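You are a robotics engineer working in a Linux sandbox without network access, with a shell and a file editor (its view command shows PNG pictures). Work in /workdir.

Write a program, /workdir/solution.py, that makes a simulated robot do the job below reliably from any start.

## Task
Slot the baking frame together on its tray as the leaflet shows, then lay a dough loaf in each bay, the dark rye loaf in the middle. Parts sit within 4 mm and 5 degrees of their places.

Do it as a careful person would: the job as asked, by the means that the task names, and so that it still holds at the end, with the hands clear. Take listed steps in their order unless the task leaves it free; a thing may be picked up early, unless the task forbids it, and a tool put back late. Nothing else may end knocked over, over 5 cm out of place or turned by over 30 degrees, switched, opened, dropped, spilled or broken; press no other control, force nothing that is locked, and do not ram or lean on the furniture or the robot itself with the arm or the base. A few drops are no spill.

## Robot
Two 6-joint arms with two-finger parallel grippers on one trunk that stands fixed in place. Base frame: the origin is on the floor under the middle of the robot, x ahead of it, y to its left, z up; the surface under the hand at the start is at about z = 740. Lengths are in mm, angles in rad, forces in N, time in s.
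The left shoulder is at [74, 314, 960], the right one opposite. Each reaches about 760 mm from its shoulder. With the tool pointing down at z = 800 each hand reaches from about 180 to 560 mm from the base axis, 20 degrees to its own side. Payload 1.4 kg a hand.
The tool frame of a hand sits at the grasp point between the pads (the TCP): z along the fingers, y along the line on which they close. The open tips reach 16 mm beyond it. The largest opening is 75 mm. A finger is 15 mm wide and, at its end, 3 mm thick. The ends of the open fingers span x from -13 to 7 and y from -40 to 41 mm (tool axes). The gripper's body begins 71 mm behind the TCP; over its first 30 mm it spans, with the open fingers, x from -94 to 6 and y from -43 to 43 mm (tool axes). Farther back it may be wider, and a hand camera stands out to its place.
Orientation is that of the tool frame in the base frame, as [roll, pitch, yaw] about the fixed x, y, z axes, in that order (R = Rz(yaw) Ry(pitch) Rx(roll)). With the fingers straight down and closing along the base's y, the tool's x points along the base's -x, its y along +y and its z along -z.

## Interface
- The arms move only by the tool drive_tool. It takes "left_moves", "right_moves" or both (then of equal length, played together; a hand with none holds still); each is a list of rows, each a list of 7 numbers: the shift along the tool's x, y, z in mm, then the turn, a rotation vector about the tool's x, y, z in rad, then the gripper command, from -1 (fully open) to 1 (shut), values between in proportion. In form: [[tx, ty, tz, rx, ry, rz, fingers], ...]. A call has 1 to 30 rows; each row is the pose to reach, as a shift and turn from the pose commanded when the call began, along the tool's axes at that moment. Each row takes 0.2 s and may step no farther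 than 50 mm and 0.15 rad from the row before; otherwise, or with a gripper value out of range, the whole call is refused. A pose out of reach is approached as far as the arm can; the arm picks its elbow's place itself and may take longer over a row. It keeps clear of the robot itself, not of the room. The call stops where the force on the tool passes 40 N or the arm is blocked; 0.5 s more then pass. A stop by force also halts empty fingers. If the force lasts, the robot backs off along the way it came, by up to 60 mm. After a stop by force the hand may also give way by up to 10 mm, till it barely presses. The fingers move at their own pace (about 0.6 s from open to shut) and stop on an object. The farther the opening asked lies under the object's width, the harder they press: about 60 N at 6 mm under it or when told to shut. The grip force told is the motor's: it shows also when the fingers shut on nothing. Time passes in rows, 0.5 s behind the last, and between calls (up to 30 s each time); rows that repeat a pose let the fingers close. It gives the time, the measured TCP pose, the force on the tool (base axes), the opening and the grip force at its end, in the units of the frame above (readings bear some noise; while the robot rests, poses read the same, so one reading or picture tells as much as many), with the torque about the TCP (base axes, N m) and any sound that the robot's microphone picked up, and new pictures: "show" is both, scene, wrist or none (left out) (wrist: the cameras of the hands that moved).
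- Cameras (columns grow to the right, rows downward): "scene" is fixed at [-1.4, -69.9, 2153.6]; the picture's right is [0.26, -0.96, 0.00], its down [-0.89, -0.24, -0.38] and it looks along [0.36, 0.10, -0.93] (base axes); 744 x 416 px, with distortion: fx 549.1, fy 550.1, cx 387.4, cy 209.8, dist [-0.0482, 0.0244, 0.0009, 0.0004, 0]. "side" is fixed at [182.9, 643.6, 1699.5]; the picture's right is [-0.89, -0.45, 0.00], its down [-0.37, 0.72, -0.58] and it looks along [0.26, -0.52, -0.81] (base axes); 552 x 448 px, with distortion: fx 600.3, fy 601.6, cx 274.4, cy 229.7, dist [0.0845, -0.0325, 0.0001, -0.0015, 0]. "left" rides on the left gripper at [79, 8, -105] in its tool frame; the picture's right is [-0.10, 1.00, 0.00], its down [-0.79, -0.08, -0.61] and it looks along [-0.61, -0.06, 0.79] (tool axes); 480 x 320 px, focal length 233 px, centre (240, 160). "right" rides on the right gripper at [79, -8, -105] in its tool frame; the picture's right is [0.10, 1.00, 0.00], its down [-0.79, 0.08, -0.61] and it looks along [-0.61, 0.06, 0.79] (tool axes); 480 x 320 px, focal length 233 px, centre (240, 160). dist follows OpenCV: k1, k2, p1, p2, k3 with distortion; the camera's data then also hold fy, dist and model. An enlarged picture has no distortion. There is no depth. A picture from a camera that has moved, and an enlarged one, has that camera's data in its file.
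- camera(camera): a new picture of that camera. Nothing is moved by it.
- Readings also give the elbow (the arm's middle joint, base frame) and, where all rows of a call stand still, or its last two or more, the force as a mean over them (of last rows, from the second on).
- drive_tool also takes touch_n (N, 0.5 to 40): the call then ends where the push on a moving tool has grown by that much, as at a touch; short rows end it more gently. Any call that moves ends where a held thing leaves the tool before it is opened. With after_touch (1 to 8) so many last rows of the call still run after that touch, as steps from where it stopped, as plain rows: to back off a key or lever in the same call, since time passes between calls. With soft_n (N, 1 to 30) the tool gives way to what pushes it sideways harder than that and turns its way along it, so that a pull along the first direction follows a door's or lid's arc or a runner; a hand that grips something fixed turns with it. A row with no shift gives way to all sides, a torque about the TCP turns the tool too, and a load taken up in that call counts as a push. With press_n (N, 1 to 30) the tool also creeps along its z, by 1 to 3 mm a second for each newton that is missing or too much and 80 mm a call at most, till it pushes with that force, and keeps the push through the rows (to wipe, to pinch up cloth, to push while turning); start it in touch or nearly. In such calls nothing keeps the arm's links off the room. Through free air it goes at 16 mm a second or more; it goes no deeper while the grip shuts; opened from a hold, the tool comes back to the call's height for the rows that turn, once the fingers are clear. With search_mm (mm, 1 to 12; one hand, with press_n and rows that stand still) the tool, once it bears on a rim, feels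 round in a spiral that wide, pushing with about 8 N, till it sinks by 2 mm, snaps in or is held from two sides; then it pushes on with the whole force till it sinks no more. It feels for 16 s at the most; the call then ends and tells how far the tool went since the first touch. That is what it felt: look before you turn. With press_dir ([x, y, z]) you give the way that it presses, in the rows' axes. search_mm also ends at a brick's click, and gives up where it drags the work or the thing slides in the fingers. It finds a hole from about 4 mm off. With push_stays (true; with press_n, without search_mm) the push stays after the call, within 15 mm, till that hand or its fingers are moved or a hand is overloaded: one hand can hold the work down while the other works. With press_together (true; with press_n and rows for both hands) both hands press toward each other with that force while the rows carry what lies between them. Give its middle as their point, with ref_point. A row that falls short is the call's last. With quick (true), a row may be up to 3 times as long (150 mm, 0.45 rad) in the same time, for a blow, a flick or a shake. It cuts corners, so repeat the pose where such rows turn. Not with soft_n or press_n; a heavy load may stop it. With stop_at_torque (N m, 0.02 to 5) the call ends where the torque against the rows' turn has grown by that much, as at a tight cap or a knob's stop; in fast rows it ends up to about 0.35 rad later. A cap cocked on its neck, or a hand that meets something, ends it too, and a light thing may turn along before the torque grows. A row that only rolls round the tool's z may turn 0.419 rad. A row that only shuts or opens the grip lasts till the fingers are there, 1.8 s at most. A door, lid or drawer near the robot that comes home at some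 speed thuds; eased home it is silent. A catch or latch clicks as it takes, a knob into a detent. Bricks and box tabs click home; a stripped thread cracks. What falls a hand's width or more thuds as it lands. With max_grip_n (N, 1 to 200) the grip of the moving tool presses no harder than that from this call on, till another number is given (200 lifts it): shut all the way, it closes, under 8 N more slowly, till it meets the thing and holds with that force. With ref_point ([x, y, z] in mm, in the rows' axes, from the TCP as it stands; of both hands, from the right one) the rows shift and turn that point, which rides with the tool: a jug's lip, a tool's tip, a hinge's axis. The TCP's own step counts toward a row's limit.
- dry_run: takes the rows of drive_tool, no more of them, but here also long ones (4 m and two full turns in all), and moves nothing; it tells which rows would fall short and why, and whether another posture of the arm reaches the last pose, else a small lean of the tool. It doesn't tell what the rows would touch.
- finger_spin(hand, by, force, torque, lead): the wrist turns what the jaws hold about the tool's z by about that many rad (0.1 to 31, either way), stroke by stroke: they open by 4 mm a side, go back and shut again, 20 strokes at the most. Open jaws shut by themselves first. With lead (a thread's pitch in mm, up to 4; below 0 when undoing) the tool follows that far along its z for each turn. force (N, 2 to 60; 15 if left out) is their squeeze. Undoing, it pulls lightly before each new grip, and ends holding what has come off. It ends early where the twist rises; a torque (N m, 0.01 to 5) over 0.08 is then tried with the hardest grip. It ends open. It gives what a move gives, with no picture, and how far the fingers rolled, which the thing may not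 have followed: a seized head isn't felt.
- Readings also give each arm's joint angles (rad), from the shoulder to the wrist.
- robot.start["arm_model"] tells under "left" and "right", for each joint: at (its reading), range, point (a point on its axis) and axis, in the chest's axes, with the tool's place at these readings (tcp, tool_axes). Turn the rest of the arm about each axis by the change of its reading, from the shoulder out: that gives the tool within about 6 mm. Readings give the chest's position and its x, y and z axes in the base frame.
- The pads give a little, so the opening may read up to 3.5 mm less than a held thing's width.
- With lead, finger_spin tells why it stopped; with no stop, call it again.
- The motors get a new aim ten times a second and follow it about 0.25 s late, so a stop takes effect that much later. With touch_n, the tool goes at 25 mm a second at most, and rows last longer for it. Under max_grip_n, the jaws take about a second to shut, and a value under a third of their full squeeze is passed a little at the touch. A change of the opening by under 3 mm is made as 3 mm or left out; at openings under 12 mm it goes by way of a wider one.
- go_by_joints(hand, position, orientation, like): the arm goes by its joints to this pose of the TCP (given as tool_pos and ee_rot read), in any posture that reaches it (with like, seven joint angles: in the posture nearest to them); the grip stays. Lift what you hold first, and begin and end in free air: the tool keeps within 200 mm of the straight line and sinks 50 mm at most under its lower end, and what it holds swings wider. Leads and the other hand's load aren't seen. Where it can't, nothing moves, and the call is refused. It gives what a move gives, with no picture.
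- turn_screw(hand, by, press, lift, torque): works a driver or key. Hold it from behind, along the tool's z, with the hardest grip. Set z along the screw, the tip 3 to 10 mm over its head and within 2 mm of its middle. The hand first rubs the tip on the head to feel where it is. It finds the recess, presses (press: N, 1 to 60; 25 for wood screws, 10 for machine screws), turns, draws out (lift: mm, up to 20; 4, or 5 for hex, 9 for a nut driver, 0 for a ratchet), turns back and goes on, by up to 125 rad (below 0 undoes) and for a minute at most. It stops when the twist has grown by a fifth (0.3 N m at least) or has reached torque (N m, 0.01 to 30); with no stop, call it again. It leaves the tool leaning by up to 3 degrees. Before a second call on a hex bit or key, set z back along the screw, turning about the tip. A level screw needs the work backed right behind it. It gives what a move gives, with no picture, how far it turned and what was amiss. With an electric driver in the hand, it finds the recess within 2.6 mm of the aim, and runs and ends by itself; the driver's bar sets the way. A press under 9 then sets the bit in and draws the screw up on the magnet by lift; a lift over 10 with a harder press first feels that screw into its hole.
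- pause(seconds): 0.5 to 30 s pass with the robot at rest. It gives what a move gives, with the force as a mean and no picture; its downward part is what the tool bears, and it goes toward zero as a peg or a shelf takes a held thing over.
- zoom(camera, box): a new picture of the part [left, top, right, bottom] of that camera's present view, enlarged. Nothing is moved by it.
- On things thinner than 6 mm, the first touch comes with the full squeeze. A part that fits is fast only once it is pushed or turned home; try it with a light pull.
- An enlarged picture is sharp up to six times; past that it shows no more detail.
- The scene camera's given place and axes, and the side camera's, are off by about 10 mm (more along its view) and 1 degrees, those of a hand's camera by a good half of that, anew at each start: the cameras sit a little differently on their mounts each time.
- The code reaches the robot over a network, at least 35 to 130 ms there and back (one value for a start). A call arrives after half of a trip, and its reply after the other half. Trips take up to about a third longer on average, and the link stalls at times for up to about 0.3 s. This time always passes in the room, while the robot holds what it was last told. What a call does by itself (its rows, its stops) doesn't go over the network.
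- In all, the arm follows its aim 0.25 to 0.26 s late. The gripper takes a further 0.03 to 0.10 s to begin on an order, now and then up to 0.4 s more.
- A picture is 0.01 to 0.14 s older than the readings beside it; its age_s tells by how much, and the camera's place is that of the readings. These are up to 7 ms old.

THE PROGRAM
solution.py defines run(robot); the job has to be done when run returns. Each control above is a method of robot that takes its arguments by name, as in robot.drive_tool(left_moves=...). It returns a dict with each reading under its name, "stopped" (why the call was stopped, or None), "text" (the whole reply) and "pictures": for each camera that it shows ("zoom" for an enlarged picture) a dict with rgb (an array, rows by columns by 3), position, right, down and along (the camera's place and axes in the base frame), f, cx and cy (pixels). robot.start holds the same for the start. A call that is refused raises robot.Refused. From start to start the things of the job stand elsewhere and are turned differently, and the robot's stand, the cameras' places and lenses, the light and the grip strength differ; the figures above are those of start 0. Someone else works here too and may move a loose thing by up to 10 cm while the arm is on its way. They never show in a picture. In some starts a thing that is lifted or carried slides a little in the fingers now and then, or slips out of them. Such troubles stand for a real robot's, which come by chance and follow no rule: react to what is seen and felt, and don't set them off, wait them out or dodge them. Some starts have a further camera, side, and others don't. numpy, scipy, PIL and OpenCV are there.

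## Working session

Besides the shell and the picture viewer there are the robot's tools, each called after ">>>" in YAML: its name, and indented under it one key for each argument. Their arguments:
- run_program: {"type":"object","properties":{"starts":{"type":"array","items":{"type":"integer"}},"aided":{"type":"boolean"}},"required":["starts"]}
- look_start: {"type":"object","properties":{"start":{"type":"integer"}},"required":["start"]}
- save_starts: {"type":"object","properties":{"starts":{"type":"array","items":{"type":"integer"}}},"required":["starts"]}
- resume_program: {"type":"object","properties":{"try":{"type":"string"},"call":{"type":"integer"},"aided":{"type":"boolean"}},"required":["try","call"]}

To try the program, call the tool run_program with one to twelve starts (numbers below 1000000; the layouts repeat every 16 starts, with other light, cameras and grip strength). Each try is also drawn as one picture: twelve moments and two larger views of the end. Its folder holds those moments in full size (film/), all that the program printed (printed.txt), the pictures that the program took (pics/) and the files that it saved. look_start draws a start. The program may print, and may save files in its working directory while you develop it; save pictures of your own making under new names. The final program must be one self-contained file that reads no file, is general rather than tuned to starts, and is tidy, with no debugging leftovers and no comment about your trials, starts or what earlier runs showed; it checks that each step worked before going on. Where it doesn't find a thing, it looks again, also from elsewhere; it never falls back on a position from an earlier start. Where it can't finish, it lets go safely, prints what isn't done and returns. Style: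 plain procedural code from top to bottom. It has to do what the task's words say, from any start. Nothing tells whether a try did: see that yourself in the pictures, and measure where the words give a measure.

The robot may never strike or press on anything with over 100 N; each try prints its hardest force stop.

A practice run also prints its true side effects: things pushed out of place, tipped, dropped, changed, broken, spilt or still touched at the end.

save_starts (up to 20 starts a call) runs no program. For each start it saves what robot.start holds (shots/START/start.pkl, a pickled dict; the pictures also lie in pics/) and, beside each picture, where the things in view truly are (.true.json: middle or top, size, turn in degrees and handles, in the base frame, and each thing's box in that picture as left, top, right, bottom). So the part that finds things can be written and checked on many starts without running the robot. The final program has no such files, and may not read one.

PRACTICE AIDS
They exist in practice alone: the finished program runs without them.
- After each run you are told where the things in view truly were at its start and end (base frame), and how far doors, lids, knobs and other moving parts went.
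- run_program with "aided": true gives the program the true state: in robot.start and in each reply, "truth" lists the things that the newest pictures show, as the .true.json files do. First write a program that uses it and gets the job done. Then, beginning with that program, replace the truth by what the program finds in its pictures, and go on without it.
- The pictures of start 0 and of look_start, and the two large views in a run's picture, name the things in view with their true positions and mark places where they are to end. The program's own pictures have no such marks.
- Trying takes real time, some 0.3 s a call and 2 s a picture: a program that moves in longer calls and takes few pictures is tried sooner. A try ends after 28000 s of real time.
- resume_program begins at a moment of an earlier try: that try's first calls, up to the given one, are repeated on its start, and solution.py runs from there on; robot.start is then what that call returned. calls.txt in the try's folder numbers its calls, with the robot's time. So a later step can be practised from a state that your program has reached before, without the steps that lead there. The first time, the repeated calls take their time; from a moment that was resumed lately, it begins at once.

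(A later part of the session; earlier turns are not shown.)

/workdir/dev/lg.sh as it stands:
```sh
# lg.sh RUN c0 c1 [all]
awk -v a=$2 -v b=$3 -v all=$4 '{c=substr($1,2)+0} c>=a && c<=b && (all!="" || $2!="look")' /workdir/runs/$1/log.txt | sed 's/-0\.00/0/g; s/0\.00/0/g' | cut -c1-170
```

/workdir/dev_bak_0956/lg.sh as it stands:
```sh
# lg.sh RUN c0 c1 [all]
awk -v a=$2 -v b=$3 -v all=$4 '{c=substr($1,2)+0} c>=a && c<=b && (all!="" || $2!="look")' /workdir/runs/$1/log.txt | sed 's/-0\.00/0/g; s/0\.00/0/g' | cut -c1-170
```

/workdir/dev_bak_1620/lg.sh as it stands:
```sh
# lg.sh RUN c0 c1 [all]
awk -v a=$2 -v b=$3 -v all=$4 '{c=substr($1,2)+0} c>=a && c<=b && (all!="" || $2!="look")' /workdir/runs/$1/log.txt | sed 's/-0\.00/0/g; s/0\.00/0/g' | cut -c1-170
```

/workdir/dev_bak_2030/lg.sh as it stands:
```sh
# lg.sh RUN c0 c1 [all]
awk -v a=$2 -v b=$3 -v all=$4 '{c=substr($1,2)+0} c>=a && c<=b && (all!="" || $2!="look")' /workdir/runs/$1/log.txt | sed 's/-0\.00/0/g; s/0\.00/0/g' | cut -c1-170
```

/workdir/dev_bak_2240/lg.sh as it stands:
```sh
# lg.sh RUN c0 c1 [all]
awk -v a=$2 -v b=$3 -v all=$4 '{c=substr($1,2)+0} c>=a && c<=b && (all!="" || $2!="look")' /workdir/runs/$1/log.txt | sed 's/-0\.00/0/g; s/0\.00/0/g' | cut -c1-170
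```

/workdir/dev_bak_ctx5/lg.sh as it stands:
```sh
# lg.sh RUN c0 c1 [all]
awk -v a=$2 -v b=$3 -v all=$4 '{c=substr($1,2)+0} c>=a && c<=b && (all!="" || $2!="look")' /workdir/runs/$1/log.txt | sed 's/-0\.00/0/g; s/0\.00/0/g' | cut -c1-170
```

```bash
cd /workdir && cat dev/p5.py
```

```text
# ---------------------------------------------------------------- finding things

CELL = 2.5
GRID = np.stack(np.meshgrid(np.arange(60, 860, CELL), np.arange(-680, 680, CELL), indexing="ij"), -1)
UNSEEN = 0.4


def is_loaf(thing):
    return thing["kind"] in LOAVES


def corners(thing, T=None):
    a, b, h = thing["shape"]["size"]
    return apply(placed(thing) if T is None else T, box((-a / 2, a / 2), (-b / 2, b / 2), (0, h)))


def middle(thing):
    return corners(thing).mean(0)


def distance_to(thing, points):
    """Distance of points from the thing's box; below zero inside it."""
    half = thing["shape"]["size"] / 2
    beyond = abs(apply(inverse(placed(thing)), points) - UP * half[2]) - half
    return np.linalg.norm(np.maximum(beyond, 0), axis=-1) + np.minimum(beyond.max(-1), 0)


def resting_cov(thing, shift, angle, lift=0.1, tilt=0.1):
    """How unsure the pose of a resting thing is: along the table and about the upright, and out of that."""
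    R = np.kron(np.eye(2), placed(thing)[:3, :3])
    return R.T @ spread((shift, shift, lift), (tilt, tilt, angle)) @ R


def evidence_for(view, colour, known):
    """From 0 to 1, how much each pixel looks like that colour; UNSEEN behind the robot and the known things."""
    image = cv2.GaussianBlur(view["image"], (0, 0), 0.8)
    warm, yellow, light = warmth(image), yellowness(image), brightness(image)
    light = light - np.percentile(light, 75)
    evidence = {"wood": ramp(warm, 0.25, 0.42) * ramp(yellow, 0.01, 0.05),
                "white": ramp(yellow, 0.03, 0.07) * ramp(warm, 0.48, 0.38),
                "rye": ramp(warm, 0.22, 0.38) * ramp(yellow, 0.03, -0.02) * ramp(light, -0.1, -0.45),
                "tray": ramp(light, -0.3, -0.7) * ramp(warm, 0.25, 0.1),
                "plank": ramp(warm, 0.12, 0.28) * ramp(yellow, 0.08, 0.04)}[colour].astype(np.float32)
    for block in view["screens"] + [corners(t) for t in known if t["kind"] != "tray"]:
        pixels, depth = project(view, block)
        if depth.min() > 10:
            cv2.fillConvexPoly(evidence, cv2.convexHull(np.round(pixels).astype(np.int32)), UNSEEN)
    return evidence


def from_above(view, image, z):
    """The picture as a map of the level z."""
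    pixels, depth = project(view, np.dstack([GRID, np.full(GRID.shape[:2], z)]))
    pixels[depth < 25] = -9
    return cv2.remap(image, pixels.astype(np.float32), None, cv2.INTER_LINEAR, borderValue=UNSEEN)


def grain(view, z):
    """The direction of the edges in a map of the level z, as cosine and sine of twice their normal's angle."""
    red = np.log(cv2.GaussianBlur(view["image"], (0, 0), 0.8)[..., 0] + 12)
    gx, gy = np.gradient(from_above(view, red, z))
    power = gx ** 2 + gy ** 2 + 0.025 ** 2
    return (gx ** 2 - gy ** 2) / power, 2 * gx * gy / power


def guesses(view, kind, roll, floor, known, count=5):
    """Scored poses at which such a thing, rolled about its length and resting at that height, fits the picture."""
    shape = SHAPES[kind]
    rolled = frame(R=turn((roll, 0, 0))) @ frame(-UP * shape["size"][2] / 2)
    a, b, h = abs(rolled[:3, :3] @ shape["size"]) / 2
    loaf = kind in LOAVES
    centre = floor + h + (PLANK_SIZE[2] / 2 if loaf else 0)
    evidence = evidence_for(view, shape["colour"], known)
    footprint = np.min([from_above(view, evidence, centre + s * h * (0.4 if loaf else 0.9)) for s in (-1, 1)], 0)
    edges = grain(view, centre) if loaf else ()
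    steps = np.arange(-int((a + b + 14) / CELL), int((a + b + 14) / CELL) + 1) * CELL
    x, y = np.meshgrid(steps, steps, indexing="ij")
    yaws = np.arange(0, np.pi, 0.2 if loaf else 4 / a)
    scores = []
    for yaw in yaws:
        u, v = abs(x * np.cos(yaw) + y * np.sin(yaw)), abs(y * np.cos(yaw) - x * np.sin(yaw))
        beyond = np.hypot(np.maximum(u - a + b, 0), v) - b if loaf else np.maximum(u - a, v - b)
        inside, ring = beyond < 0, (beyond > 2) & (beyond < 12)
        sides, ends = ring & (u < 0.9 * a), ring & (v < b)
        pattern = inside / inside.sum() - 0.35 * sides / sides.sum() - 0.25 * ends / ends.sum()
        score = cv2.filter2D(footprint, -1, pattern)
        if loaf:
            rim, normal = abs(beyond) < 2.5, np.arctan2(*np.gradient(beyond)[::-1])
            patterns = [wave(2 * normal) * rim / rim.sum() for wave in (np.cos, np.sin)]
            score *= 0.6 + sum(cv2.filter2D(edge, -1, pattern) for edge, pattern in zip(edges, patterns))
        scores.append(score)
    best, which = np.max(scores, 0), np.argmax(scores, 0)
    peaks = np.argwhere((best >= cv2.dilate(best, np.ones((9, 9)))) & (best > 0.33))
    peaks = sorted(map(tuple, peaks), key=lambda p: -best[p])[:count]
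    return [node(upright(*GRID[p], centre, yaws[which[p]]) @ rolled, None, kind=kind, shape=shape, score=best[p],
                 view=view, eye=placed(view["camera"])[:3, 3]) for p in peaks]


def overlaps(thing, others):
    length = thing["shape"]["size"][0]
    spine = middle(thing) + np.outer(np.linspace(-0.45, 0.45, 20) * length, placed(thing)[:3, 0])
    return any(np.mean(distance_to(other, spine) < 2) > 0.35 for other in others
               if not {"tray", "plank"} & {other["kind"], thing["kind"]})


def is_cut_off(board):
    """Whether a board reaches the border of its picture, so that its length doesn't show."""
    ends = middle(board) + np.outer((-1, 1), placed(board)[:3, 0]) * (board["shape"]["size"][0] / 2 + 12)
    return not in_picture(board["view"], project(board["view"], ends)[0]).all()


def detect(views, kind, known, fallen=False):
    """The clearest thing of that kind that the views show apart from the known things, or None."""
    rolls = (0, np.pi / 2, -np.pi / 2) if fallen and kind in LENGTH else (0,)
    floors = (TABLE, FRAME_TOP) if fallen and kind != "tray" else (TABLE,)
    ranked = [g for view, roll, floor in itertools.product(views, rolls, floors)
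              for g in guesses(view, kind, roll, floor, known)
              if floor == TABLE or any(distance_to(t, middle(g)) < 70 for t in known if t["kind"] in LENGTH)]
    ranked = sorted((g for g in ranked if not (kind in LENGTH and is_cut_off(g))), key=lambda g: -g["score"])
    best, record = None, 1.15
    for thing in ranked[:48 if fallen else 12]:
        if thing["score"] + 0.88 < record or overlaps(thing, known):
            continue
        loose = (5, 9) if is_loaf(thing) else (6, 10) if abs(thing["T"][2, 2]) < 0.5 else (0.1, 0.1)
        thing["cov"] = resting_cov(thing, 3, 5 if is_loaf(thing) else 2, *loose)
        fit([thing.pop("view")], [thing], [thing], known, coarse=[thing])
        CAND.append(thing)  #DEV
        if thing["matched"] > max(0.45, record - thing["score"]) and not overlaps(thing, known):
            best, record = thing, thing["matched"] + thing["score"]
    return best


# ---------------------------------------------------------------- looking

PARTS = {"tray": 1, "long": 2, "cross": 4, "rye": 1, "white": 2}
LOOSE_MOUNT = spread((12, 12, 20), 1.0)
QUARTERS = (box((170, 740), (-330, 560), (TABLE, TABLE + HEIGHT)),
            box((110, 790), (-620, -60), (TABLE, TABLE + HEIGHT)))


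def screens(world, own=None):
    """The robot's blocks; of the arm whose camera looks, only its fingers and palm."""
    blocks = [corners(beam(world["arms"][0]))]
    for arm in world["arms"]:
        blocks += arm_blocks(arm)[:9 if arm is own else None]
    return blocks


def hand_view(world, arm):
    expect_tool(arm)
    picture = world["robot"].camera(camera=arm["hand"])["pictures"][arm["hand"]]
    return make_view(picture, arm["camera"], screens(world, arm))


def fixed_views(world, points, cameras=None):
    """An enlarged picture of the room round these points from each fixed camera."""
    views = []
    for camera in cameras or world["cameras"]:
        size = np.array(camera["whole"]["image"].shape[1::-1])
        pixels = project(camera["whole"], points)[0]
        low, high = np.clip(pixels.min(0), 0, size), np.clip(pixels.max(0), 0, size)
        if (high - low).min() > 20:
            reply = world["robot"].zoom(camera=camera["name"], box=[int(v) for v in (*low, *high)])
            views.append(make_view(reply["pictures"]["zoom"], camera, screens(world)))
    return views


def surroundings(things, margin=30):
    points = np.vstack([corners(t) for t in things])
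    return (points[:, None] + box((-margin, margin), (-margin, margin), (0,))).reshape(-1, 3)


def others_than(world, *things):
    return [t for t in world["things"] if not any(t is thing for thing in things)]


def of_kind(world, *kinds):
    return [t for t in world["things"] if t["kind"] in kinds]


def leeway(thing, scale):
    """The covariance of a thing that may have moved by about that many mm, as the fingers or its support let it."""
    if thing["parent"]:
        turns = (0.15, 1.6 * scale, 0.5 * scale) if is_loaf(thing) else (0.15, scale, 0.15)
        return spread((1.5 * scale, 0.2, scale), turns)
    if thing["kind"] == "tray":
        return resting_cov(thing, 0.45 * scale ** 2, 0.2 * scale, 0.02, 0.01)
    if thing.get("level"):
        return resting_cov(thing, scale, (2 if is_loaf(thing) else 0.5) * scale, 0.02, 0.02)
    if is_loaf(thing):
        return spread(1.3 * scale, (4 * scale, 2 * scale, 2 * scale))
    return resting_cov(thing, scale, 0.5 * scale, 0.6 * scale, 0.6 * scale)


def floor_at(world, points):
    """The height of the table, the tray's floor or the plank under these points."""
    flat = np.asarray(points) * (1, 1, 0) + UP * (TABLE + 1)
    supports = [(t, TRAY_FLOOR) for t in of_kind(world, "tray")] + [(t, PLANK_SIZE[2]) for t in world["planks"]]
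    return flat[..., 2] - 1 + sum(height * (distance_to(t, flat) < 0) for t, height in supports)


def height_over_floor(world, points):
    return (points[:, 2] - floor_at(world, points)).min()


def is_over_tray(world, thing):
    return floor_at(world, middle(thing)) == TABLE + TRAY_FLOOR


def set_level(world, thing):
    """Puts a board that was seen all but flat on the table or the tray exactly on it, and a loaf on the tray too."""
    floor, T = floor_at(world, middle(thing)), thing["T"]
    if is_loaf(thing):
        near = is_over_tray(world, thing) and abs(middle(thing)[2] - LOAF_SIZE[2] / 2 - floor) < 9
    else:
        near = thing["kind"] != "tray" and abs(corners(thing)[::2, 2] - floor).max() < 8
    thing["level"] = bool(near) and not thing["parent"] and not thing["overturned"]
    if thing["level"]:
        thing["T"] = upright(*apply(T, 0.6 * thing["shape"]["size"][2] * UP)[:2], floor, yaw_of(T))


def fitness(thing):
    return thing["found"] - 0.5 * thing["shown"]


def snap_to_rim(views, tray, others):
    """Shifts the tray to where both edges of its rim show. Its outline alone may fit a shadow's edge as well."""
    shape, shifts = tray["shape"], np.arange(-7, 7.1, 0.5)
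    steps = box(shifts, shifts, np.arange(-2, 3) * 0.005) @ np.eye(6)[[0, 1, 5]]
    score = -np.sum((steps * (1, 1, 0, 0, 0, 150) / 3) ** 2, 1)
    for hull in (shape["hull"], shape["mouth"]):
        edge = dict(tray, shape=dict(shape, hull=hull, blocks=shape["blocks"][:1]))
        for seen in sightings(views, [edge], others):
            pixels, J, normals, weight = (a[::2] for a in (*pixel_rates(seen, [edge]), seen["normals"], seen["weight"]))
            moved, light = pixels + np.einsum("nkd,sd->snk", J, steps), brightness(seen["view"]["image"])
            score += np.tanh((read_pixels(light, moved + normals) - read_pixels(light, moved - normals)) / 0.2) @ weight
    tray.update(T=nudge(tray["T"], steps[score.argmax()]), cov=leeway(tray, 1.5))
    fit(views, [tray], [tray], others, reaches=(2, 2))


def follow_thing(world, views, thing, scale):
    """Finds a thing again that may have moved by a few times that many mm. In doubt, each view leads a search."""
    others, trials = others_than(world, thing), []
    swings = (0, 0.8, -0.8) if is_loaf(thing) and thing["parent"] else (0,)
    for leading, swing in itertools.product([views, []] + [[view] for view in views], swings):
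        trial = dict(thing, T=about(np.eye(3)[1], 10 * UP, swing) @ thing["T"], cov=leeway(thing, scale))
        if leading:
            fit(leading, [trial], [trial], others, coarse=[trial])
        if leading is not views:
            fit(views, [trial], [trial], others)
        trials.append(trial)
        if trial["found"] >= 0.75 * trial["shown"]:
            break
    thing.update(max(trials, key=fitness))
    if thing["kind"] == "tray":
        snap_to_rim(views, thing, others)
    set_level(world, thing)


def look(world, arm, around=(), moved=()):
    """Corrects the hand's pose and the things' by new pictures. Things that may have moved are sought widely.

    The fixed cameras join in where things to look around are given; over the tray, the second is tuned to the first.
    """
    views = (fixed_views(world, surroundings(around)) if around else []) + ([hand_view(world, arm)] if arm else [])
    tools = [arm["tool"]] if arm else []
    tuned = world["cameras"][1:] if any(t["kind"] == "tray" for t in around) else []
    before = [t["T"] for t in world["things"]]
    for thing in moved:
        follow_thing(world, views, thing, 3)
    for thing in world["things"]:
        half_hidden = is_loaf(thing) and thing["parent"] and placed(thing)[2, 3] < FRAME_TOP - 25
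        thing["cov"] = leeway(thing, 0.01 if half_hidden else 0.6)
    unsure = [t for t in tools if np.trace(t["cov"][:3, :3]) > 8]
    cov = fit(views, world["things"], tools + world["things"] + tuned, coarse=unsure)
    for thing, T in zip(world["things"], before):
        if thing["matched"] < 0.35:
            thing["T"] = T
    for camera in tuned:
        camera["cov"] = np.linalg.inv(0.7 * np.linalg.inv(cov[-6:, -6:]) + 0.3 * np.linalg.inv(LOOSE_MOUNT))
    LOOKED(world, arm, views, moved)  #DEV
    if arm and views[-1]["found"] > 0.5 * views[-1]["shown"]:
        learn_errors(arm, cov[:6, :6])
    return views


def is_seen(thing, share=0.55):
    return thing["matched"] > share and thing["found"] > 0.7 * share * thing["shown"]


def lacking(world, kinds):
    return [kind for kind in kinds if len(of_kind(world, kind)) < PARTS[kind]]


def add_things(world, views, kinds):
    """Adds what the views show of the things of those kinds that are not known yet."""
    for kind in kinds:
        while lacking(world, (kind,)) and (thing := detect(views, kind, world["things"], world["begun"])):
            thing.update(doubtful=world["begun"] and kind != "tray", overturned=False)
            world["things"].append(thing)
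            set_level(world, thing)
            SAY("found %s %.2f %.2f %s" % (kind, thing["score"], thing["matched"], fmt(thing["T"])))  #DEV


def find_plank(world, views):
    plank = detect(views, "plank", world["things"])
    if plank:
        world["planks"] = [plank]


def calibrate_fixed(world):
    """Finds the things in the fixed cameras' pictures, and puts those cameras right by them."""
    views, cameras = [], []
    for camera in world["cameras"]:
        own = fixed_views(world, QUARTERS[0], [camera]) + fixed_views(world, QUARTERS[1], [camera])
        solid = of_kind(world, "tray", "long", "cross")
        if solid:
            camera["cov"] = LOOSE_MOUNT
            fit(own, solid, [camera], coarse=[camera])
            if sum(v["found"] for v in own) < 0.35 * sum(v["shown"] for v in own) + 100:
                continue
        add_things(world, own, ("tray", "long", "cross"))
        views, cameras = views + own, cameras + [camera]
        for thing in world["things"]:
            thing["cov"] = resting_cov(thing, 15, 3, 0.02, 0.02)
        fit(views, world["things"], cameras + world["things"])
    world["cameras"] = cameras
    add_things(world, views, LOAVES)
    find_plank(world, views)
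    LOOKED(world, None, views, world["things"])  #DEV


def calibrate_mount(arm, pictures):
    """Puts the hand's camera right by the open fingers in its pictures. Tells whether both were clear."""
    fingers = [node(frame((0, side * OPEN / 2, 0)), None, arm["tool"], shape=finger_shape(side, SIDE[arm["hand"]]))
               for side in (-1, 1)]
    fit([make_view(p, arm["camera"]) for p in pictures], fingers, [arm["camera"]], coarse=[arm["camera"]])
    return min(f["matched"] for f in fingers) > 0.7


def lookout(arm, point, heading, tilt):
    """The reachable pose nearest to one from which the hand's camera sees the point clear of the fingers."""
    heading += np.arctan2(*(point - foot(arm))[[1, 0]])
    place = point - (30 + 200 * np.tan(tilt)) * np.array([np.cos(heading), np.sin(heading), 0])
    out = unit((place - foot(arm)) * (1, 1, 0))
    for shift in sorted(range(-400, 250, 20), key=abs):
        pose = tool_pose(*(place + shift * out)[:2], TABLE + 170, heading, tilt)
        if solve_angles(arm, pose)[1] > 0.1:
            break
    return pose


def peek(world, arm, point, heading=0.0, things=()):
    """The hand's view of a point; at one near the robot it looks back from the front, past the beam."""
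    tilt = np.interp(np.linalg.norm((point - foot(arm))[:2]), (190, 300, 600), (-25, 3, 15)) * DEG
    make_way(world, arm)
    travel(world, arm, lookout(arm, point, heading, tilt), OPEN)
    return dict(look(world, arm, things, things)[-1], camera=node(placed(arm["camera"]), None))


def make_way(world, arm):
    for other in world["arms"]:
        if other is not arm:
            park(world, other)


def calibrate_arm(world, arm):
    """Learns the errors of the hand's camera and of the arm by looking at the work in several postures."""
    make_way(world, arm)
    side, pictures = SIDE[arm["hand"]], [world["robot"].start["pictures"][arm["hand"]]]
    tray = middle(of_kind(world, "tray")[0]) if of_kind(world, "tray") else WORK_MIDDLE
    mounted = False
    for shift, heading, tilt in (((40, 120), 0, 12), ((90, 60), -50, 10), ((40, 180), 35, 0), ((0, -20), 0, 25)):
        travel(world, arm, lookout(arm, tray + (shift[0], side * shift[1], 0), side * heading * DEG, tilt * DEG))
        if not mounted:
            pictures.append(world["robot"].camera(camera=arm["hand"])["pictures"][arm["hand"]])
            arm["camera"]["gains"] = colour_cast(pictures)
            mounted = calibrate_mount(arm, pictures)
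        look(world, arm)
    look(world, arm, of_kind(world, "tray"), of_kind(world, "tray"))


def refresh(world, views):
    """Follows the things that these views don't show where they were, and adds those that are lacking."""
    for thing in world["things"]:
        thing["cov"] = leeway(thing, 0.6)
    if world["things"]:
        fit(views, world["things"], world["things"])
    for thing in [t for t in world["things"] if not t["parent"] and t["shown"] > 30 and not is_seen(t)]:
        follow_thing(world, views, thing, 4)
        thing["doubtful"] = thing["kind"] != "tray"
        if not is_seen(thing):
            SAY("lost %s %.2f %d/%d" % (thing["kind"], thing["matched"], thing["found"], thing["shown"]))  #DEV
            world["things"] = others_than(world, thing)
    add_things(world, views, PARTS)


def likely_pose(views, thing, known, seed):
    """The pose of a thing's middle, near the line along which it was seen, at which all views show its colour."""
    rng = np.random.default_rng(seed)
    size, ray = thing["shape"]["size"], thing["eye"] - middle(thing)
    body = box(*(np.linspace(-1, 1, n) for n in (7, 2, 3))) * size * (0.33 if is_loaf(thing) else 0.46)
    maps = [evidence_for(view, thing["shape"]["colour"], known) for view in views]
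    heights = rng.uniform(TABLE, FRAME_TOP + 40, 100) - middle(thing)[2]
    best = np.c_[middle(thing) + np.outer(heights / ray[2], ray), np.tile((yaw_of(thing["T"]), 0, 0), (100, 1))]
    for width in (1, 0.5, 0.35, 0.25, 0.15, 0.08):
        scatter = width * np.array([16, 16, 12, 0.5, 0.35, 0 if is_loaf(thing) else 1.2])
        trials = best[rng.integers(len(best), size=3000)] + scatter * rng.normal(size=(3000, 6))
        points = body @ Rotation.from_euler("ZYX", trials[:, 3:]).as_matrix().swapaxes(1, 2) + trials[:, None, :3]
        score = -np.mean(points[..., 2] < TABLE - 3, 1) * len(views)
        for view, evidence in zip(views, maps):
            pixels = project(view, points)[0]
            score += np.where(in_picture(view, pixels), read_pixels(evidence, pixels), UNSEEN).mean(1)
        best = trials[np.argsort(-score)[:40]]
    return frame(best[0, :3], Rotation.from_euler("ZYX", best[0, 3:]).as_matrix())


def locate(views, thing, known):
    """Finds how a thing lies that may have fallen any way up."""
    half, fits = frame(UP * thing["shape"]["size"][2] / 2), []
    poses = [thing["T"] @ half] + [likely_pose(views, thing, known, seed) for seed in range(8)]
    for T, roll in itertools.product(poses, (0,) if is_loaf(thing) else (0, np.pi)):
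        pivot = node(T @ frame(R=turn((roll, 0, 0))), spread(6, (3, 10, 8) if is_loaf(thing) else (14, 5, 4)))
        trial = dict(thing, T=inverse(half), parent=pivot)
        fit(views, [trial], [pivot], known, coarse=[pivot])
        fits.append(dict(trial, T=placed(trial), parent=None, doubtful=False))
        CAND.append(fits[-1])  #DEV
    thing.update(max(fits, key=fitness))


def handiest_arm(world, thing):
    return min(world["arms"], key=lambda arm: abs(np.linalg.norm((middle(thing) - foot(arm))[:2]) - 400))


def examine(world, thing):
    """Looks from several sides at a thing that may have fallen. Forgets it if it isn't there.

    An overturned loaf has its belly higher, so it shows as one that hovers over its support.
    """
    arm = handiest_arm(world, thing)
    make_way(world, None)
    find_plank(world, overview(world))
    world["things"] = others_than(world, thing)
    views = fixed_views(world, surroundings([thing], 70))
    views += [peek(world, arm, middle(thing), heading * DEG) for heading in (-35, 35)]
    locate(views, thing, world["things"])
    fit(views, [thing], [thing], world["things"], reaches=(2,)); LOOKED(world, None, views, [thing])  #DEV
    SAY("examined %s %d/%d %s" % (thing["kind"], thing["found"], thing["shown"], fmt(thing["T"])))  #DEV
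    if is_loaf(thing):
        hover = height_over_floor(world, apply(stance(thing, 0), thing["shape"]["hull"]))
        thing["overturned"] = 3.8 < hover % HEIGHT < 17 and abs(thing["T"][2, 0]) < 0.25
        SAY("hover %.1f" % hover)  #DEV
    if is_seen(thing):
        world["things"].append(thing)
        set_level(world, thing)


def doubt_things(world):
    """Marks the parts that the last pictures didn't show as they are thought to lie."""
    for thing in of_kind(world, *LENGTH, *LOAVES):
        thing["doubtful"] |= thing["worst"] < 0.45


def overview(world):
    return fixed_views(world, QUARTERS[0]) + fixed_views(world, QUARTERS[1])


def search(world, kinds):
    """Looks over the table with the arms aside, and then with the hands' cameras for what is lacking or doubtful."""
    make_way(world, None)
    refresh(world, overview(world))
    stations = (170, 460), (300, 420), (250, 180), (450, 380), (430, 60), (620, 330), (620, 60), (400, 600)
    for arm, (x, y) in itertools.product(world["arms"][::-1 if kinds[-1] in LOAVES else 1], stations):
        if lacking(world, kinds):
            add_things(world, [peek(world, arm, np.array([x, SIDE[arm["hand"]] * y, TABLE]))], kinds)
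    for _ in range(2):
        for thing in [t for t in world["things"] if t["doubtful"]]:
            examine(world, thing)
            doubt_things(world)


def look_again(world, thing):
    thing["doubtful"] = True
    search(world, ("tray", thing["kind"]))
```

```bash
cd /workdir && cat dev/p3.py && sed -n 1,220p dev/p1.py
```

```text
# ---------------------------------------------------------------- arm kinematics

JOINTS = [0, 1, 3, 4, 5, 6]
SQUARE = np.array([0, 0, 1, 1, 1, 0]) * np.pi / 2
AXES = np.eye(3)[[2, 1, 1, 1, 0, 2]]
TOOL_DOWN = np.diag([-1.0, 1.0, -1.0])

# How the joints trail their command at the usual load (N m), and how that grows with each N m beyond it.
USUAL_LOAD = np.array([0.0, 9.8, 4.6, 0.4, 0.07, 0.0])
DEAD_BAND = np.array([5.5, 24.0, 13.0, 10.0, 11.0, 9.5]) * 1e-3
BAND_GROWTH = np.array([0.0, 3.8, 1.0, 5.0, 15.0, 0.0]) * 1e-3
SAG = np.array([0.0, -2.5, -3.5, 0.0, 0.0, 0.0]) * 1e-3
SAG_GROWTH = np.array([0.0, -2.1, -1.2, 0.0, 0.0, 0.0]) * 1e-3
STIFFNESS = np.array([80.0, 80.0, 80.0, 10.0, 10.0, 10.0])
STEP_SCATTER = np.array([1.0, 3.5, 4.0, 1.6, 1.6, 2.0]) * 1e-3


def about(axis, point, angle):
    R = turn(axis * angle)
    return frame(point - R @ point, R)


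def arm_geometry(start, hand):
    """The arm in its square posture (upper arm up, forearm ahead, tool down), from which its angles are counted."""
    model = start["arm_model"][hand]
    T, points, signs = np.eye(4), [], []
    for j, square, usual in zip(JOINTS, SQUARE, AXES):
        axis, point = unit(np.array(model["axis"][j], float)), np.array(model["point"][j], float)
        points.append(apply(T, point))
        signs.append(np.sign(usual @ T[:3, :3] @ axis))
        T = T @ about(axis, point, square - model["at"][j])
    points, signs = np.array(points), np.array(signs)
    limits = np.sort((np.array(model["range"])[JOINTS] - SQUARE[:, None]) * signs[:, None], 1)
    chest = frame(start["chest position"], Rotation.from_matrix(np.array(start["chest axes"]).T).as_matrix())
    return dict(hand=hand, points=points, signs=signs, limits=limits, chest=chest,
                square_tool=frame(apply(T, model["tcp"]), TOOL_DOWN))


def links(arm, angles):
    """The tool's pose, and a point and the direction of each joint's axis."""
    T, points, axes = arm["chest"], [], []
    for axis, point, angle in zip(AXES, arm["points"], angles):
        points.append(apply(T, point))
        axes.append(T[:3, :3] @ axis)
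        T = T @ about(axis, point, angle)
    return T @ arm["square_tool"], np.array(points), np.array(axes)


def joint_rates(T, points, axes):
    """How the tool shifts and turns, in its own axes, with a turn about each axis."""
    return np.vstack([(np.cross(axes, T[:3, 3] - points) @ T[:3, :3]).T, (axes @ T[:3, :3]).T])


def levers(at, points, axes):
    """The torque about each joint, in N m, of one newton that hangs at that point."""
    return np.sum(np.cross(UP, at - points) * axes, 1) / 1000


def joint_loads(T, points, axes):
    """The torque of the arm's own weight about each joint, in N m."""
    weights = [(1, 10, points[1:3].mean(0)), (2, 10, points[2:4].mean(0)), (3, 4, points[4]),
               (5, 9, apply(T, (-35, 0, -110)))]
    return sum(weight * levers(at, points, axes) * (np.arange(6) <= link) for link, weight, at in weights)


def solve_angles(arm, poses):
    """Joint angles for one or many tool poses, and the room left to a joint's limit or a stretched elbow."""
    T = inverse(arm["chest"]) @ poses
    base, shoulder, elbow, wrist, knuckle, roll = arm["points"]
    centre = apply(inverse(arm["square_tool"]), (roll[0], roll[1], knuckle[2]))
    W = T[..., :3, :3] @ centre + T[..., :3, 3] - base
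    swing = np.arctan2(W[..., 1], W[..., 0])
    ahead = np.stack([np.cos(swing), np.sin(swing), 0 * swing], -1)
    aside = np.cross(UP, ahead)
    x, y, z = (T[..., :3, k] for k in range(3))
    pitch = np.arctan2(-np.sum(z * ahead, -1), -z[..., 2])
    sway = np.arcsin(np.clip(np.sum(z * aside, -1), -1, 1))
    spin = np.arctan2(-np.sum(x * aside, -1), np.sum(y * aside, -1))
    drop = wrist[2] - knuckle[2]
    out = np.hypot(W[..., 0], W[..., 1]) + drop * np.sin(pitch) - (shoulder - base)[0]
    high = W[..., 2] + drop * np.cos(pitch) - (shoulder - base)[2]
    upper, fore = np.linalg.norm(elbow - shoulder), np.linalg.norm(wrist - elbow)
    stretch = (out ** 2 + high ** 2 - upper ** 2 - fore ** 2) / (2 * upper * fore)
    bend = np.arccos(np.clip(stretch, -1, 1))
    lift = np.arctan2(out, high) - np.arctan2(fore * np.sin(bend), upper + fore * np.cos(bend))
    fold = bend - np.arctan2(*(wrist - elbow)[[0, 2]])
    angles = np.stack([swing, lift, fold, pitch - lift - fold, sway, spin], -1)
    room = np.minimum(angles - arm["limits"][:, 0], arm["limits"][:, 1] - angles).min(-1)
    return angles, np.minimum(room, 0.5 * (bend - 0.3) - np.maximum(stretch - 1, 0))


def read_angles(arm, reply):
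    """The joint readings, refined by the finer reading of the tool's place."""
    angles = (np.array(reply[arm["hand"] + "_joint angles"])[JOINTS] - SQUARE) * arm["signs"]
    T, points, axes = links(arm, angles)
    J = np.cross(axes, T[:3, 3] - points).T
    return angles + J.T @ np.linalg.solve(J @ J.T + 150.0 ** 2 * np.eye(3), reply[arm["hand"] + "_tool_pos"] - T[:3, 3])


# ---------------------------------------------------------------- where the hand truly is

# The arm's errors: its stand (shift, turn), the tool (shift, turn), joint offsets, give under load, backlash.
ERROR_SPREAD = np.r_[[12, 12, 6], [0.012] * 3, [1] * 3, [0.004] * 3, [0.02] * 6, [0.001] * 3, [0.015] * 3, 0.0015]
TOOL_ERROR = slice(6, 12)


def error_rates(arm, angles):
    """The tool's pose as read at these angles, and how each of the arm's errors shifts and turns it."""
    T, points, axes = links(arm, angles)
    J = joint_rates(T, points, axes)
    footing = np.hstack([np.eye(6)[:, :3] @ T[:3, :3].T, joint_rates(T, np.tile(WORK_MIDDLE, (3, 1)), np.eye(3))])
    return T, np.hstack([footing, np.eye(6), J, J * joint_loads(T, points, axes), J @ arm["way"][:, None]])


def true_pose(arm, angles):
    T, rates = error_rates(arm, angles)
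    return nudge(T, rates @ arm["error"])


def angles_for(arm, pose):
    """The joint readings at which the tool truly has this pose, and the room left to the arm's limits."""
    angles, room = solve_angles(arm, pose)
    for _ in range(3):
        angles, room = solve_angles(arm, pose @ inverse(nudge(np.eye(4), error_rates(arm, angles)[1] @ arm["error"])))
    return angles, room


def expect_tool(arm):
    """Sets the tool's node to what the readings and the errors learnt so far tell."""
    rates = error_rates(arm, arm["angles"])[1]
    arm["tool"].update(T=true_pose(arm, arm["angles"]), cov=rates @ arm["error_cov"] @ rates.T + spread(0.25, 0.06))


def learn_errors(arm, seen_cov):
    """Takes the tool's node, as the pictures corrected it, into the arm's errors."""
    rates = error_rates(arm, arm["angles"])[1]
    gain = arm["error_cov"] @ rates.T @ np.linalg.inv(arm["tool"]["cov"])
    arm["error"] = arm["error"] + gain @ step_between(true_pose(arm, arm["angles"]), arm["tool"]["T"])
    arm["error_cov"] = arm["error_cov"] + gain @ (seen_cov - arm["tool"]["cov"]) @ gain.T


def make_arm(start, hand):
    arm = arm_geometry(start, hand)
    angles, picture = read_angles(arm, start), start["pictures"][hand]
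    tool = node(links(arm, angles)[0], None)
    mount = inverse(tool["T"]) @ camera_pose(picture)
    camera = node(mount, spread((4, 4, 8), 0.35), tool, gains=colour_cast([picture]))
    arm.update(angles=angles, command=angles, anchored=False, way=np.zeros(6), band=DEAD_BAND, sag=SAG, opening=OPEN,
               width=start[hand + "_grip_width"], tool=tool, camera=camera, held=None, failed=[],
               error=0 * ERROR_SPREAD, error_cov=np.diag(ERROR_SPREAD ** 2))
    return arm


def stand(arm):
    """What takes the arm's stand from where it is read to where the pictures have it."""
    return frame(arm["error"][:3]) @ about(arm["error"][3:6], WORK_MIDDLE, 1)


def foot(arm):
    """A point on the upright axis about which the arm swings."""
    return apply(stand(arm) @ arm["chest"], arm["points"][0])


def beam(arm):
    """The robot's own beam, on which the arms stand."""
    place = stand(arm) @ arm["chest"] @ frame((40, 0, -163))
    return node(place, None, shape=dict(size=np.array([240.0, 860.0, 60.0])))


def arm_blocks(arm):
    """Blocks that enclose the gripper, its camera and the arm's links."""
    blocks = list(apply(arm["tool"]["T"], np.vstack([gripper_blocks(arm["width"]), [HAND_CAMERA]])))
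    _, points, axes = links(arm, arm["angles"])
    points = apply(stand(arm), points)
    rod = apply(arm["tool"]["T"], [(80, 0, -115), (-20, 0, -140)])
    for a, b, r in ((*points[0:2], 40), (*points[1:3], 45), (*points[2:4], 55), (*points[3:5], 45), (*rod, 10)):
        along = unit(b - a)
        across = unit(np.cross(along, axes[1] + 0.01))
        link = box((-r, np.linalg.norm(b - a) + r), (-r, r), (-r, r))
        blocks.append(a + link @ [along, across, np.cross(along, across)])
    return blocks
"""Slots the baking frame together on its tray and lays a loaf in each bay.

Edge models of the tray, the boards, the loaves and the fingers are fitted to the pictures. That tells
where the things are, where each hand truly is, and how a part lies in the fingers. Units: mm and rad.
"""
import itertools

import cv2
import numpy as np
from scipy.spatial import Delaunay, KDTree
from scipy.spatial.transform import Rotation

SIDE = {"left": 1, "right": -1}
DEG = np.pi / 180
UP = np.array([0.0, 0.0, 1.0])
TABLE = 740.0
WORK_MIDDLE = np.array([440.0, 0.0, TABLE])
TRAY_SIZE = (334.0, 197.0, 16.0)
TRAY_FLOOR = 4.0
LOAF_SIZE = (98.3, 52.4, 37.8)
PLANK_SIZE = (280.0, 170.0, 12.0)
THICK, HEIGHT = 12.0, 55.0
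FRAME_TOP = TABLE + TRAY_FLOOR + HEIGHT
LENGTH = {"long": 312.0, "cross": 175.0}
SLOTS = {"long": (-132.0, -44.0, 44.0, 132.0), "cross": (-63.5, 63.5)}
SLOT_WIDTH, SLOT_DEPTH, LEAD_WIDTH, LEAD_DEPTH = 13.0, 28.0, 2.5, 5.0
TOOTH = 17.5  # what is left of a board beyond its last slot
LOAVES = ("rye", "white")
WEIGHT = {"long": 1.15, "cross": 0.65, "rye": 1.2, "white": 1.2}
OPEN = 75.0


# ---------------------------------------------------------------- frames

def turn(vector):
    return cv2.Rodrigues(np.asarray(vector, float))[0]


def turn_vector(R):
    return Rotation.from_matrix(R).as_rotvec()


def frame(place=(0, 0, 0), R=np.eye(3)):
    T = np.eye(4)
    T[:3, :3], T[:3, 3] = R, place
    return T


def upright(x, y, z, yaw):
    return frame((x, y, z), turn(UP * yaw))


def inverse(T):
    return frame(-T[:3, :3].T @ T[:3, 3], T[:3, :3].T)


def apply(T, points):
    return np.asarray(points, float) @ T[:3, :3].T + T[:3, 3]


def nudge(T, step):
    """T after a shift and a turn along its own axes."""
    return T @ frame(step[:3], turn(step[3:]))


def step_between(A, B):
    D = inverse(A) @ B
    return np.r_[D[:3, 3], turn_vector(D[:3, :3])]


def yaw_of(T):
    return np.arctan2(T[1, 0], T[0, 0])


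def unit(v):
    return v / np.maximum(np.linalg.norm(v, axis=-1, keepdims=True), 1e-9)


def spread(shift, angle):
    """Covariance of a pose from its deviations in mm and degrees, one for all axes or one each."""
    return np.diag(np.r_[np.ones(3) * shift, np.ones(3) * angle * DEG] ** 2)


def node(T, cov, parent=None, **more):
    """A pose that pictures can correct: a thing, a camera or a hand. T is relative to the parent."""
    return dict(T=T, cov=cov, parent=parent, **more)


def lineage(n):
    return [] if n is None else [n] + lineage(n["parent"])


def placed(n):
    return n["T"] if n["parent"] is None else placed(n["parent"]) @ n["T"]


# ---------------------------------------------------------------- shapes

def box(xs, ys, zs):
    return np.array(list(itertools.product(xs, ys, zs)), float)


def faces_of(blocks):
    """The six outward planes (normal, offset) of each eight-cornered block."""
    blocks = np.asarray(blocks, float).reshape(-1, 8, 3)
    quads = blocks[:, [[0, 1, 3, 2], [4, 5, 7, 6], [0, 1, 5, 4], [2, 3, 7, 6], [0, 2, 6, 4], [1, 3, 7, 5]]]
    normals = unit(np.cross(quads[:, :, 2] - quads[:, :, 0], quads[:, :, 3] - quads[:, :, 1]))
    normals *= np.sign(np.sum(normals * (quads.mean(2) - blocks.mean(1)[:, None]), 2))[..., None]
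    return normals, np.einsum("bfk,bck->bfc", normals, blocks).max(2)


def edge_samples(edges, spacing=3.0):
    """Rows of (point, direction, the normals of both faces) along the edges (start, end, normal, normal)."""
    rows = []
    for a, b, first, second in np.array(edges, float):
        count = max(1, round(np.linalg.norm(b - a) / spacing) - 1)
        rows += [(a + (b - a) * (k + 1) / (count + 1), unit(b - a), first, second) for k in range(count)]
    return np.array(rows)


def board_shape(kind):
    """A standing board along x, with its origin under its middle; a cross board has its slots below."""
    half, w, t = LENGTH[kind] / 2, SLOT_WIDTH / 2, THICK / 2
    outline = [(half, 0), (-half, 0), (-half, HEIGHT)]
    for x in SLOTS[kind]:
        flank = [(w + LEAD_WIDTH, HEIGHT), (w, HEIGHT - LEAD_DEPTH), (w, HEIGHT - SLOT_DEPTH)]
        outline += [(x - a, z) for a, z in flank] + [(x + a, z) for a, z in flank[::-1]]
    outline = np.array([(x, 0, z) for x, z in outline + [(half, HEIGHT)]], float)
    cuts = [-half] + [x + s * w for x in SLOTS[kind] for s in (-1, 1)] + [half]
    blocks = np.array([box((-half, half), (-t, t), (0, HEIGHT - SLOT_DEPTH))]
                      + [box(xs, (-t, t), (HEIGHT - SLOT_DEPTH, HEIGHT)) for xs in zip(cuts[::2], cuts[1::2])])
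    if kind == "cross":
        outline, blocks = outline[::-1] * (1, 1, -1) + UP * HEIGHT, blocks * (1, 1, -1) + UP * HEIGHT
    side = np.array([0.0, 1.0, 0.0])
    following = np.roll(outline, -1, 0)
    normals = unit(np.cross(following - outline, side))
    edges = []
    for a, b, normal, before in zip(outline, following, normals, np.roll(normals, 1, 0)):
        edges += [(a + s * t * side, b + s * t * side, normal, s * side) for s in (-1, 1)]
        if before @ (b - a) < 0:
            edges.append((a - t * side, a + t * side, normal, before))
    return dict(edges=edge_samples(edges), blocks=blocks, colour="wood", size=np.array([2 * half, THICK, HEIGHT]))


def tray_shape():
    """The dark tray. Up to half of its outline may be lost in shadows."""
    a, b, h = TRAY_SIZE[0] / 2, TRAY_SIZE[1] / 2, TRAY_SIZE[2]
    arc = np.linspace(0, np.pi / 2, 4)
    hull = [(sx * (a - 8 + r * np.cos(t)), sy * (b - 8 + r * np.sin(t)), z) for sx in (-1, 1) for sy in (-1, 1)
            for t in arc for r, z in ((0.5, 0), (4.2, 1), (7, 3.8), (8, 7.5), (8, h - 1.5), (7, h))]
    mouth = [(x - 2 * np.sign(x), y - 2 * np.sign(y), z) for x, y, z in hull if z == h]
    blocks = [box((3 - a, a - 3), (3 - b, b - 3), (2, TRAY_FLOOR - 1))]
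    for s in (-1, 1):
        blocks += [box((s * (a - 4), s * (a - 2)), (4 - b, b - 4), (3, h)),
                   box((4 - a, a - 4), (s * (b - 4), s * (b - 2)), (3, h))]
    return dict(hull=np.array(hull), mouth=np.array(mouth), blocks=np.array(blocks), colour="tray",
                size=np.array(TRAY_SIZE), trust=0.6, rough=0.7, showing=0.5)


def plank_shape():
    """The floured board on and round which the loaves wait."""
    a, b, h = PLANK_SIZE
    hull = box((-a / 2, a / 2), (-b / 2, b / 2), (0, h))
    return dict(hull=hull, blocks=np.zeros((0, 8, 3)), colour="plank", size=np.array(PLANK_SIZE), rough=3)


def loaf_shape(colour, p=2.5, q=2.3, belly=14.8):
    """A rounded loaf along x, with its origin under its middle; it is widest at the height of its belly."""
    around, up = np.meshgrid(np.arange(48) * np.pi / 24, np.linspace(-1.4, 1.4, 21))
    rays = np.stack([np.cos(around) * np.cos(up), np.sin(around) * np.cos(up), np.sin(up)], -1).reshape(-1, 3)
    x, y, z = abs(rays.T)
    x, y, z = rays.T / ((x ** p + y ** p) ** (q / p) + z ** q) ** (1 / q)
    length, width, height = LOAF_SIZE
    hull = np.stack([x * length / 2, y * width / 2, np.maximum(belly + z * np.where(z > 0, height - belly, 20), 0)], 1)
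    core = box((-34, 34), (-17, 17), (7, 29))
    return dict(hull=hull, blocks=core[None], colour=colour, size=np.array(LOAF_SIZE), trust=0.35, rough=1.3)


def outline_samples(line, eye, spacing=3.0):
    """Edge samples along a line that shows as an outline from the eye, with the thing on its left."""
    way = np.r_[0, np.cumsum(np.linalg.norm(np.cross(np.diff(line, axis=0), unit(eye - line[1:])), axis=1))]
    stops = np.arange(spacing / 2, way[-1] - 1, spacing)
    points, before, after = (np.stack([np.interp(stops + d, way, c) for c in line.T], 1) for d in (0, -1, 1))
    sight = unit(eye - points)
    outward = unit(np.cross(after - before, sight))
    return np.stack([points, np.cross(sight, outward), unit(outward + sight), unit(outward - sight)], 1)


def hull_outline(hull, eye):
    back = unit(eye - np.clip(eye, hull.min(0), hull.max(0)) + 1e-6)
    right = np.linalg.svd(back[None])[2][1]
    flat = (hull - eye) @ np.array([right, np.cross(back, right)]).T / np.maximum((eye - hull) @ back, 1)[:, None]
    rim = cv2.convexHull((1000 * flat).astype(np.float32), returnPoints=False)[:, 0]
    return outline_samples(hull[np.r_[rim, rim[0]]], eye)


def finger_shape(side, camera_side):
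    """The finger on one side of the tool's y, in the tool's axes from its pad. The camera's side carries a rack."""
    line = [(-43, 0.2, -36.1), (-8.3, 0.1, 15), (4.6, 0, 15.7), (5.7, 2.5, 15.4), (5.7, 7.4, -11.7), (6, 13.7, -27.3),
            (6.2, 23, -50)]
    if side == camera_side:
        line += [(3.8, 24.6, -57.3), (3.6, 24.9, -68.8), (-7.8, 25.4, -68.5)]
    else:
        line += [(7.1, 24.7, -61.8), (-13.9, 24.3, -62.1)]
    edges = outline_samples((np.array(line) * (1, side, 1))[::-side], np.array([79.0, -30.0 * side, -105.0]), 2.0)
    return dict(edges=edges, blocks=np.zeros((0, 8, 3)), colour="dark")


def gripper_blocks(width):
    """Nine blocks that enclose the fingers and the palm, and one for the motor, in the tool's axes."""
    sections = [(16, -8, 2.5), (-12, -27, 7.5), (-27, -37, 14), (-50, -55, 23), (-71, -92, 26)]
    fingers = [[(6 if front else back, side * (width / 2 + thick * outer), z)
                for front in (0, 1) for outer in (0, 1) for z, back, thick in pair]
               for side in (-1, 1) for pair in zip(sections, sections[1:])]
    return np.array(fingers + [box((-94, 7), (-48, 48), (-101, -63)), box((-80, -8), (-36, 36), (-200, -101))])


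SHAPES = {"long": board_shape("long"), "cross": board_shape("cross"), "tray": tray_shape(), "plank": plank_shape(),
          "white": loaf_shape("white"), "rye": loaf_shape("rye")}
HAND_CAMERA = box((62, 96), (-24, 24), (-124, -90))
```

```bash
cd /workdir && sh dev/lg.sh 083_start420 0 65 1 | cut -c1-220 | head -80
```

```text
c6 found long 0.63 0.90 (473.9 150.3 740.0) yaw 90.90 tilt 0.0 0.0
c6 found cross 0.70 0.72 (407.2 421.2 740.0) yaw 160.97 tilt 0.0 0.0
c8 found white 0.43 0.74 (462.6 -339.8 744.9) yaw 136.93 tilt -2.6 0.2
c8   look 6/6 14/14 l:0.56 c:0.61 w:0.74
c11   look 145/181 l d[15.3 15.0 -5.2 | -0.11 1.56 -0.51]
c13   look 95/102 l d[0.9 -0.5 0.8 | -0.23 0.05 0.14]
c15   look 202/232 l d[1.4 -2.8 1.4 | 0.43 0.25 0.31]
c17   look 91/137 l d[1.6 0.8 0.8 | -0.08 0.33 0.13]
c18   look 91/136 l d[0.0 0.1 0.1 | -0.02 0.02 0.02]
c22   look 119/158 r d[1.3 15.7 -6.5 | 0.73 -0.13 -1.89]
c24   look 96/99 r d[0.2 -1.0 1.0 | 0.39 -0.05 -0.28]
c26   look 81/91 r d[3.4 2.1 2.2 | -0.27 -0.01 -0.35]
c28   look 88/133 r d[0.5 1.5 0.8 | 0.08 0.26 -0.26]
c29   look 86/129 r d[-0.0 0.1 0.1 | 0.04 0 -0.04]
c32 found cross 0.39 0.90 (361.6 347.3 740.0) yaw 2.54 tilt 0.0 0.0
c34   look 168/175 l d[0.1 0.7 -1.4 | 0.43 -0.02 -0.09]
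c36   look 180/198 l d[-0.0 -0.7 0.1 | 0.19 -0.03 -0.06]
c36 found cross 0.41 0.91 (339.6 311.1 740.0) yaw 0.25 tilt 0.0 0.0
c38   look 210/230 l d[-0.1 -0.5 0.6 | 0.05 0 -0.05]
c38 found tray 0.59 0.92 (301.3 -25.2 740.0) yaw 86.09 tilt -0.0 -0.0
c40   look 249/281 l d[-0.5 0.1 -0.3 | -0.08 -0.11 0.07]
c42   look 187/224 l d[0.7 -0.2 0.4 | -0.10 0.12 -0.10]
c42 found long 0.37 0.91 (442.4 27.6 740.0) yaw 88.46 tilt 0.0 0.0
c44   look 0/0 l d[0.0 0.0 0.0 | 0 0 0]
c46   look 173/197 l d[-0.8 -0.2 -0.4 | 0.02 -0.16 0.05]
c48   look 62/62 l d[0.3 0.2 -0.0 | -0.07 -0.06 0.10]
c51   look 13/16 r d[-5.5 -4.5 -0.7 | 0.62 -0.80 0.09]
c53   look 25/32 r d[2.3 1.7 -1.4 | -0.33 0.48 0.04]
c55   look 124/167 r d[0.9 -0.4 0.9 | 0.30 -0.08 0.21]
c57   look 33/56 r d[-0.5 -0.2 0.2 | -0.02 -0.01 0.08]
c59   look 286/308 r d[-0.2 -0.8 1.3 | 0.12 -0.22 -0.27]
c61   look 0/0 r d[0.0 0.0 0.0 | 0 0 0]
c63   look 155/189 r d[-2.8 -1.1 1.0 | 0.06 -0.19 -0.03]
c65   look 0/9 r d[-0.0 -0.0 0.0 | 0 0 0]
c65 == long -63.5 L0(u-0 t8)
```

```bash
cd /workdir && ls runs/083_start420/pics | head -20; ls runs/083_start420/l0[0-6]*.jpg | head -30; cat runs/083_start420/pics/000_scene.json 2>/dev/null | head -30
```

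```text
000_left.json
000_left.png
000_right.json
000_right.png
000_scene.json
000_scene.png
000_side.json
000_side.png
007_zoom.json
007_zoom.png
008_zoom.json
008_zoom.png
009_zoom.json
009_zoom.png
011_zoom.json
011_zoom.png
014_left.json
014_left.png
015_left.json
015_left.png
runs/083_start420/l008.jpg
runs/083_start420/l011.jpg
runs/083_start420/l013.jpg
runs/083_start420/l015.jpg
runs/083_start420/l017.jpg
runs/083_start420/l018.jpg
runs/083_start420/l022.jpg
runs/083_start420/l024.jpg
runs/083_start420/l026.jpg
runs/083_start420/l028.jpg
runs/083_start420/l029.jpg
runs/083_start420/l034.jpg
runs/083_start420/l036.jpg
runs/083_start420/l038.jpg
runs/083_start420/l040.jpg
runs/083_start420/l042.jpg
runs/083_start420/l044.jpg
runs/083_start420/l046.jpg
runs/083_start420/l048.jpg
runs/083_start420/l051.jpg
runs/083_start420/l053.jpg
runs/083_start420/l055.jpg
runs/083_start420/l057.jpg
runs/083_start420/l059.jpg
runs/083_start420/l061.jpg
runs/083_start420/l063.jpg
runs/083_start420/l065.jpg
{"position": [120.8, 1052.6, 1560.0], "right": [-0.9816, -0.1907, 0.0], "down": [-0.1154, 0.594, -0.7961], "along": [0.1519, -0.7815, -0.6052], "f": 549.1, "cx": 387.4, "cy": 209.8, "fy": 550.1, "dist": [-0.0482, 0.0244, 0.0009, 0.0004, 0], "model": "radial", "age_s": 0.117}
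```

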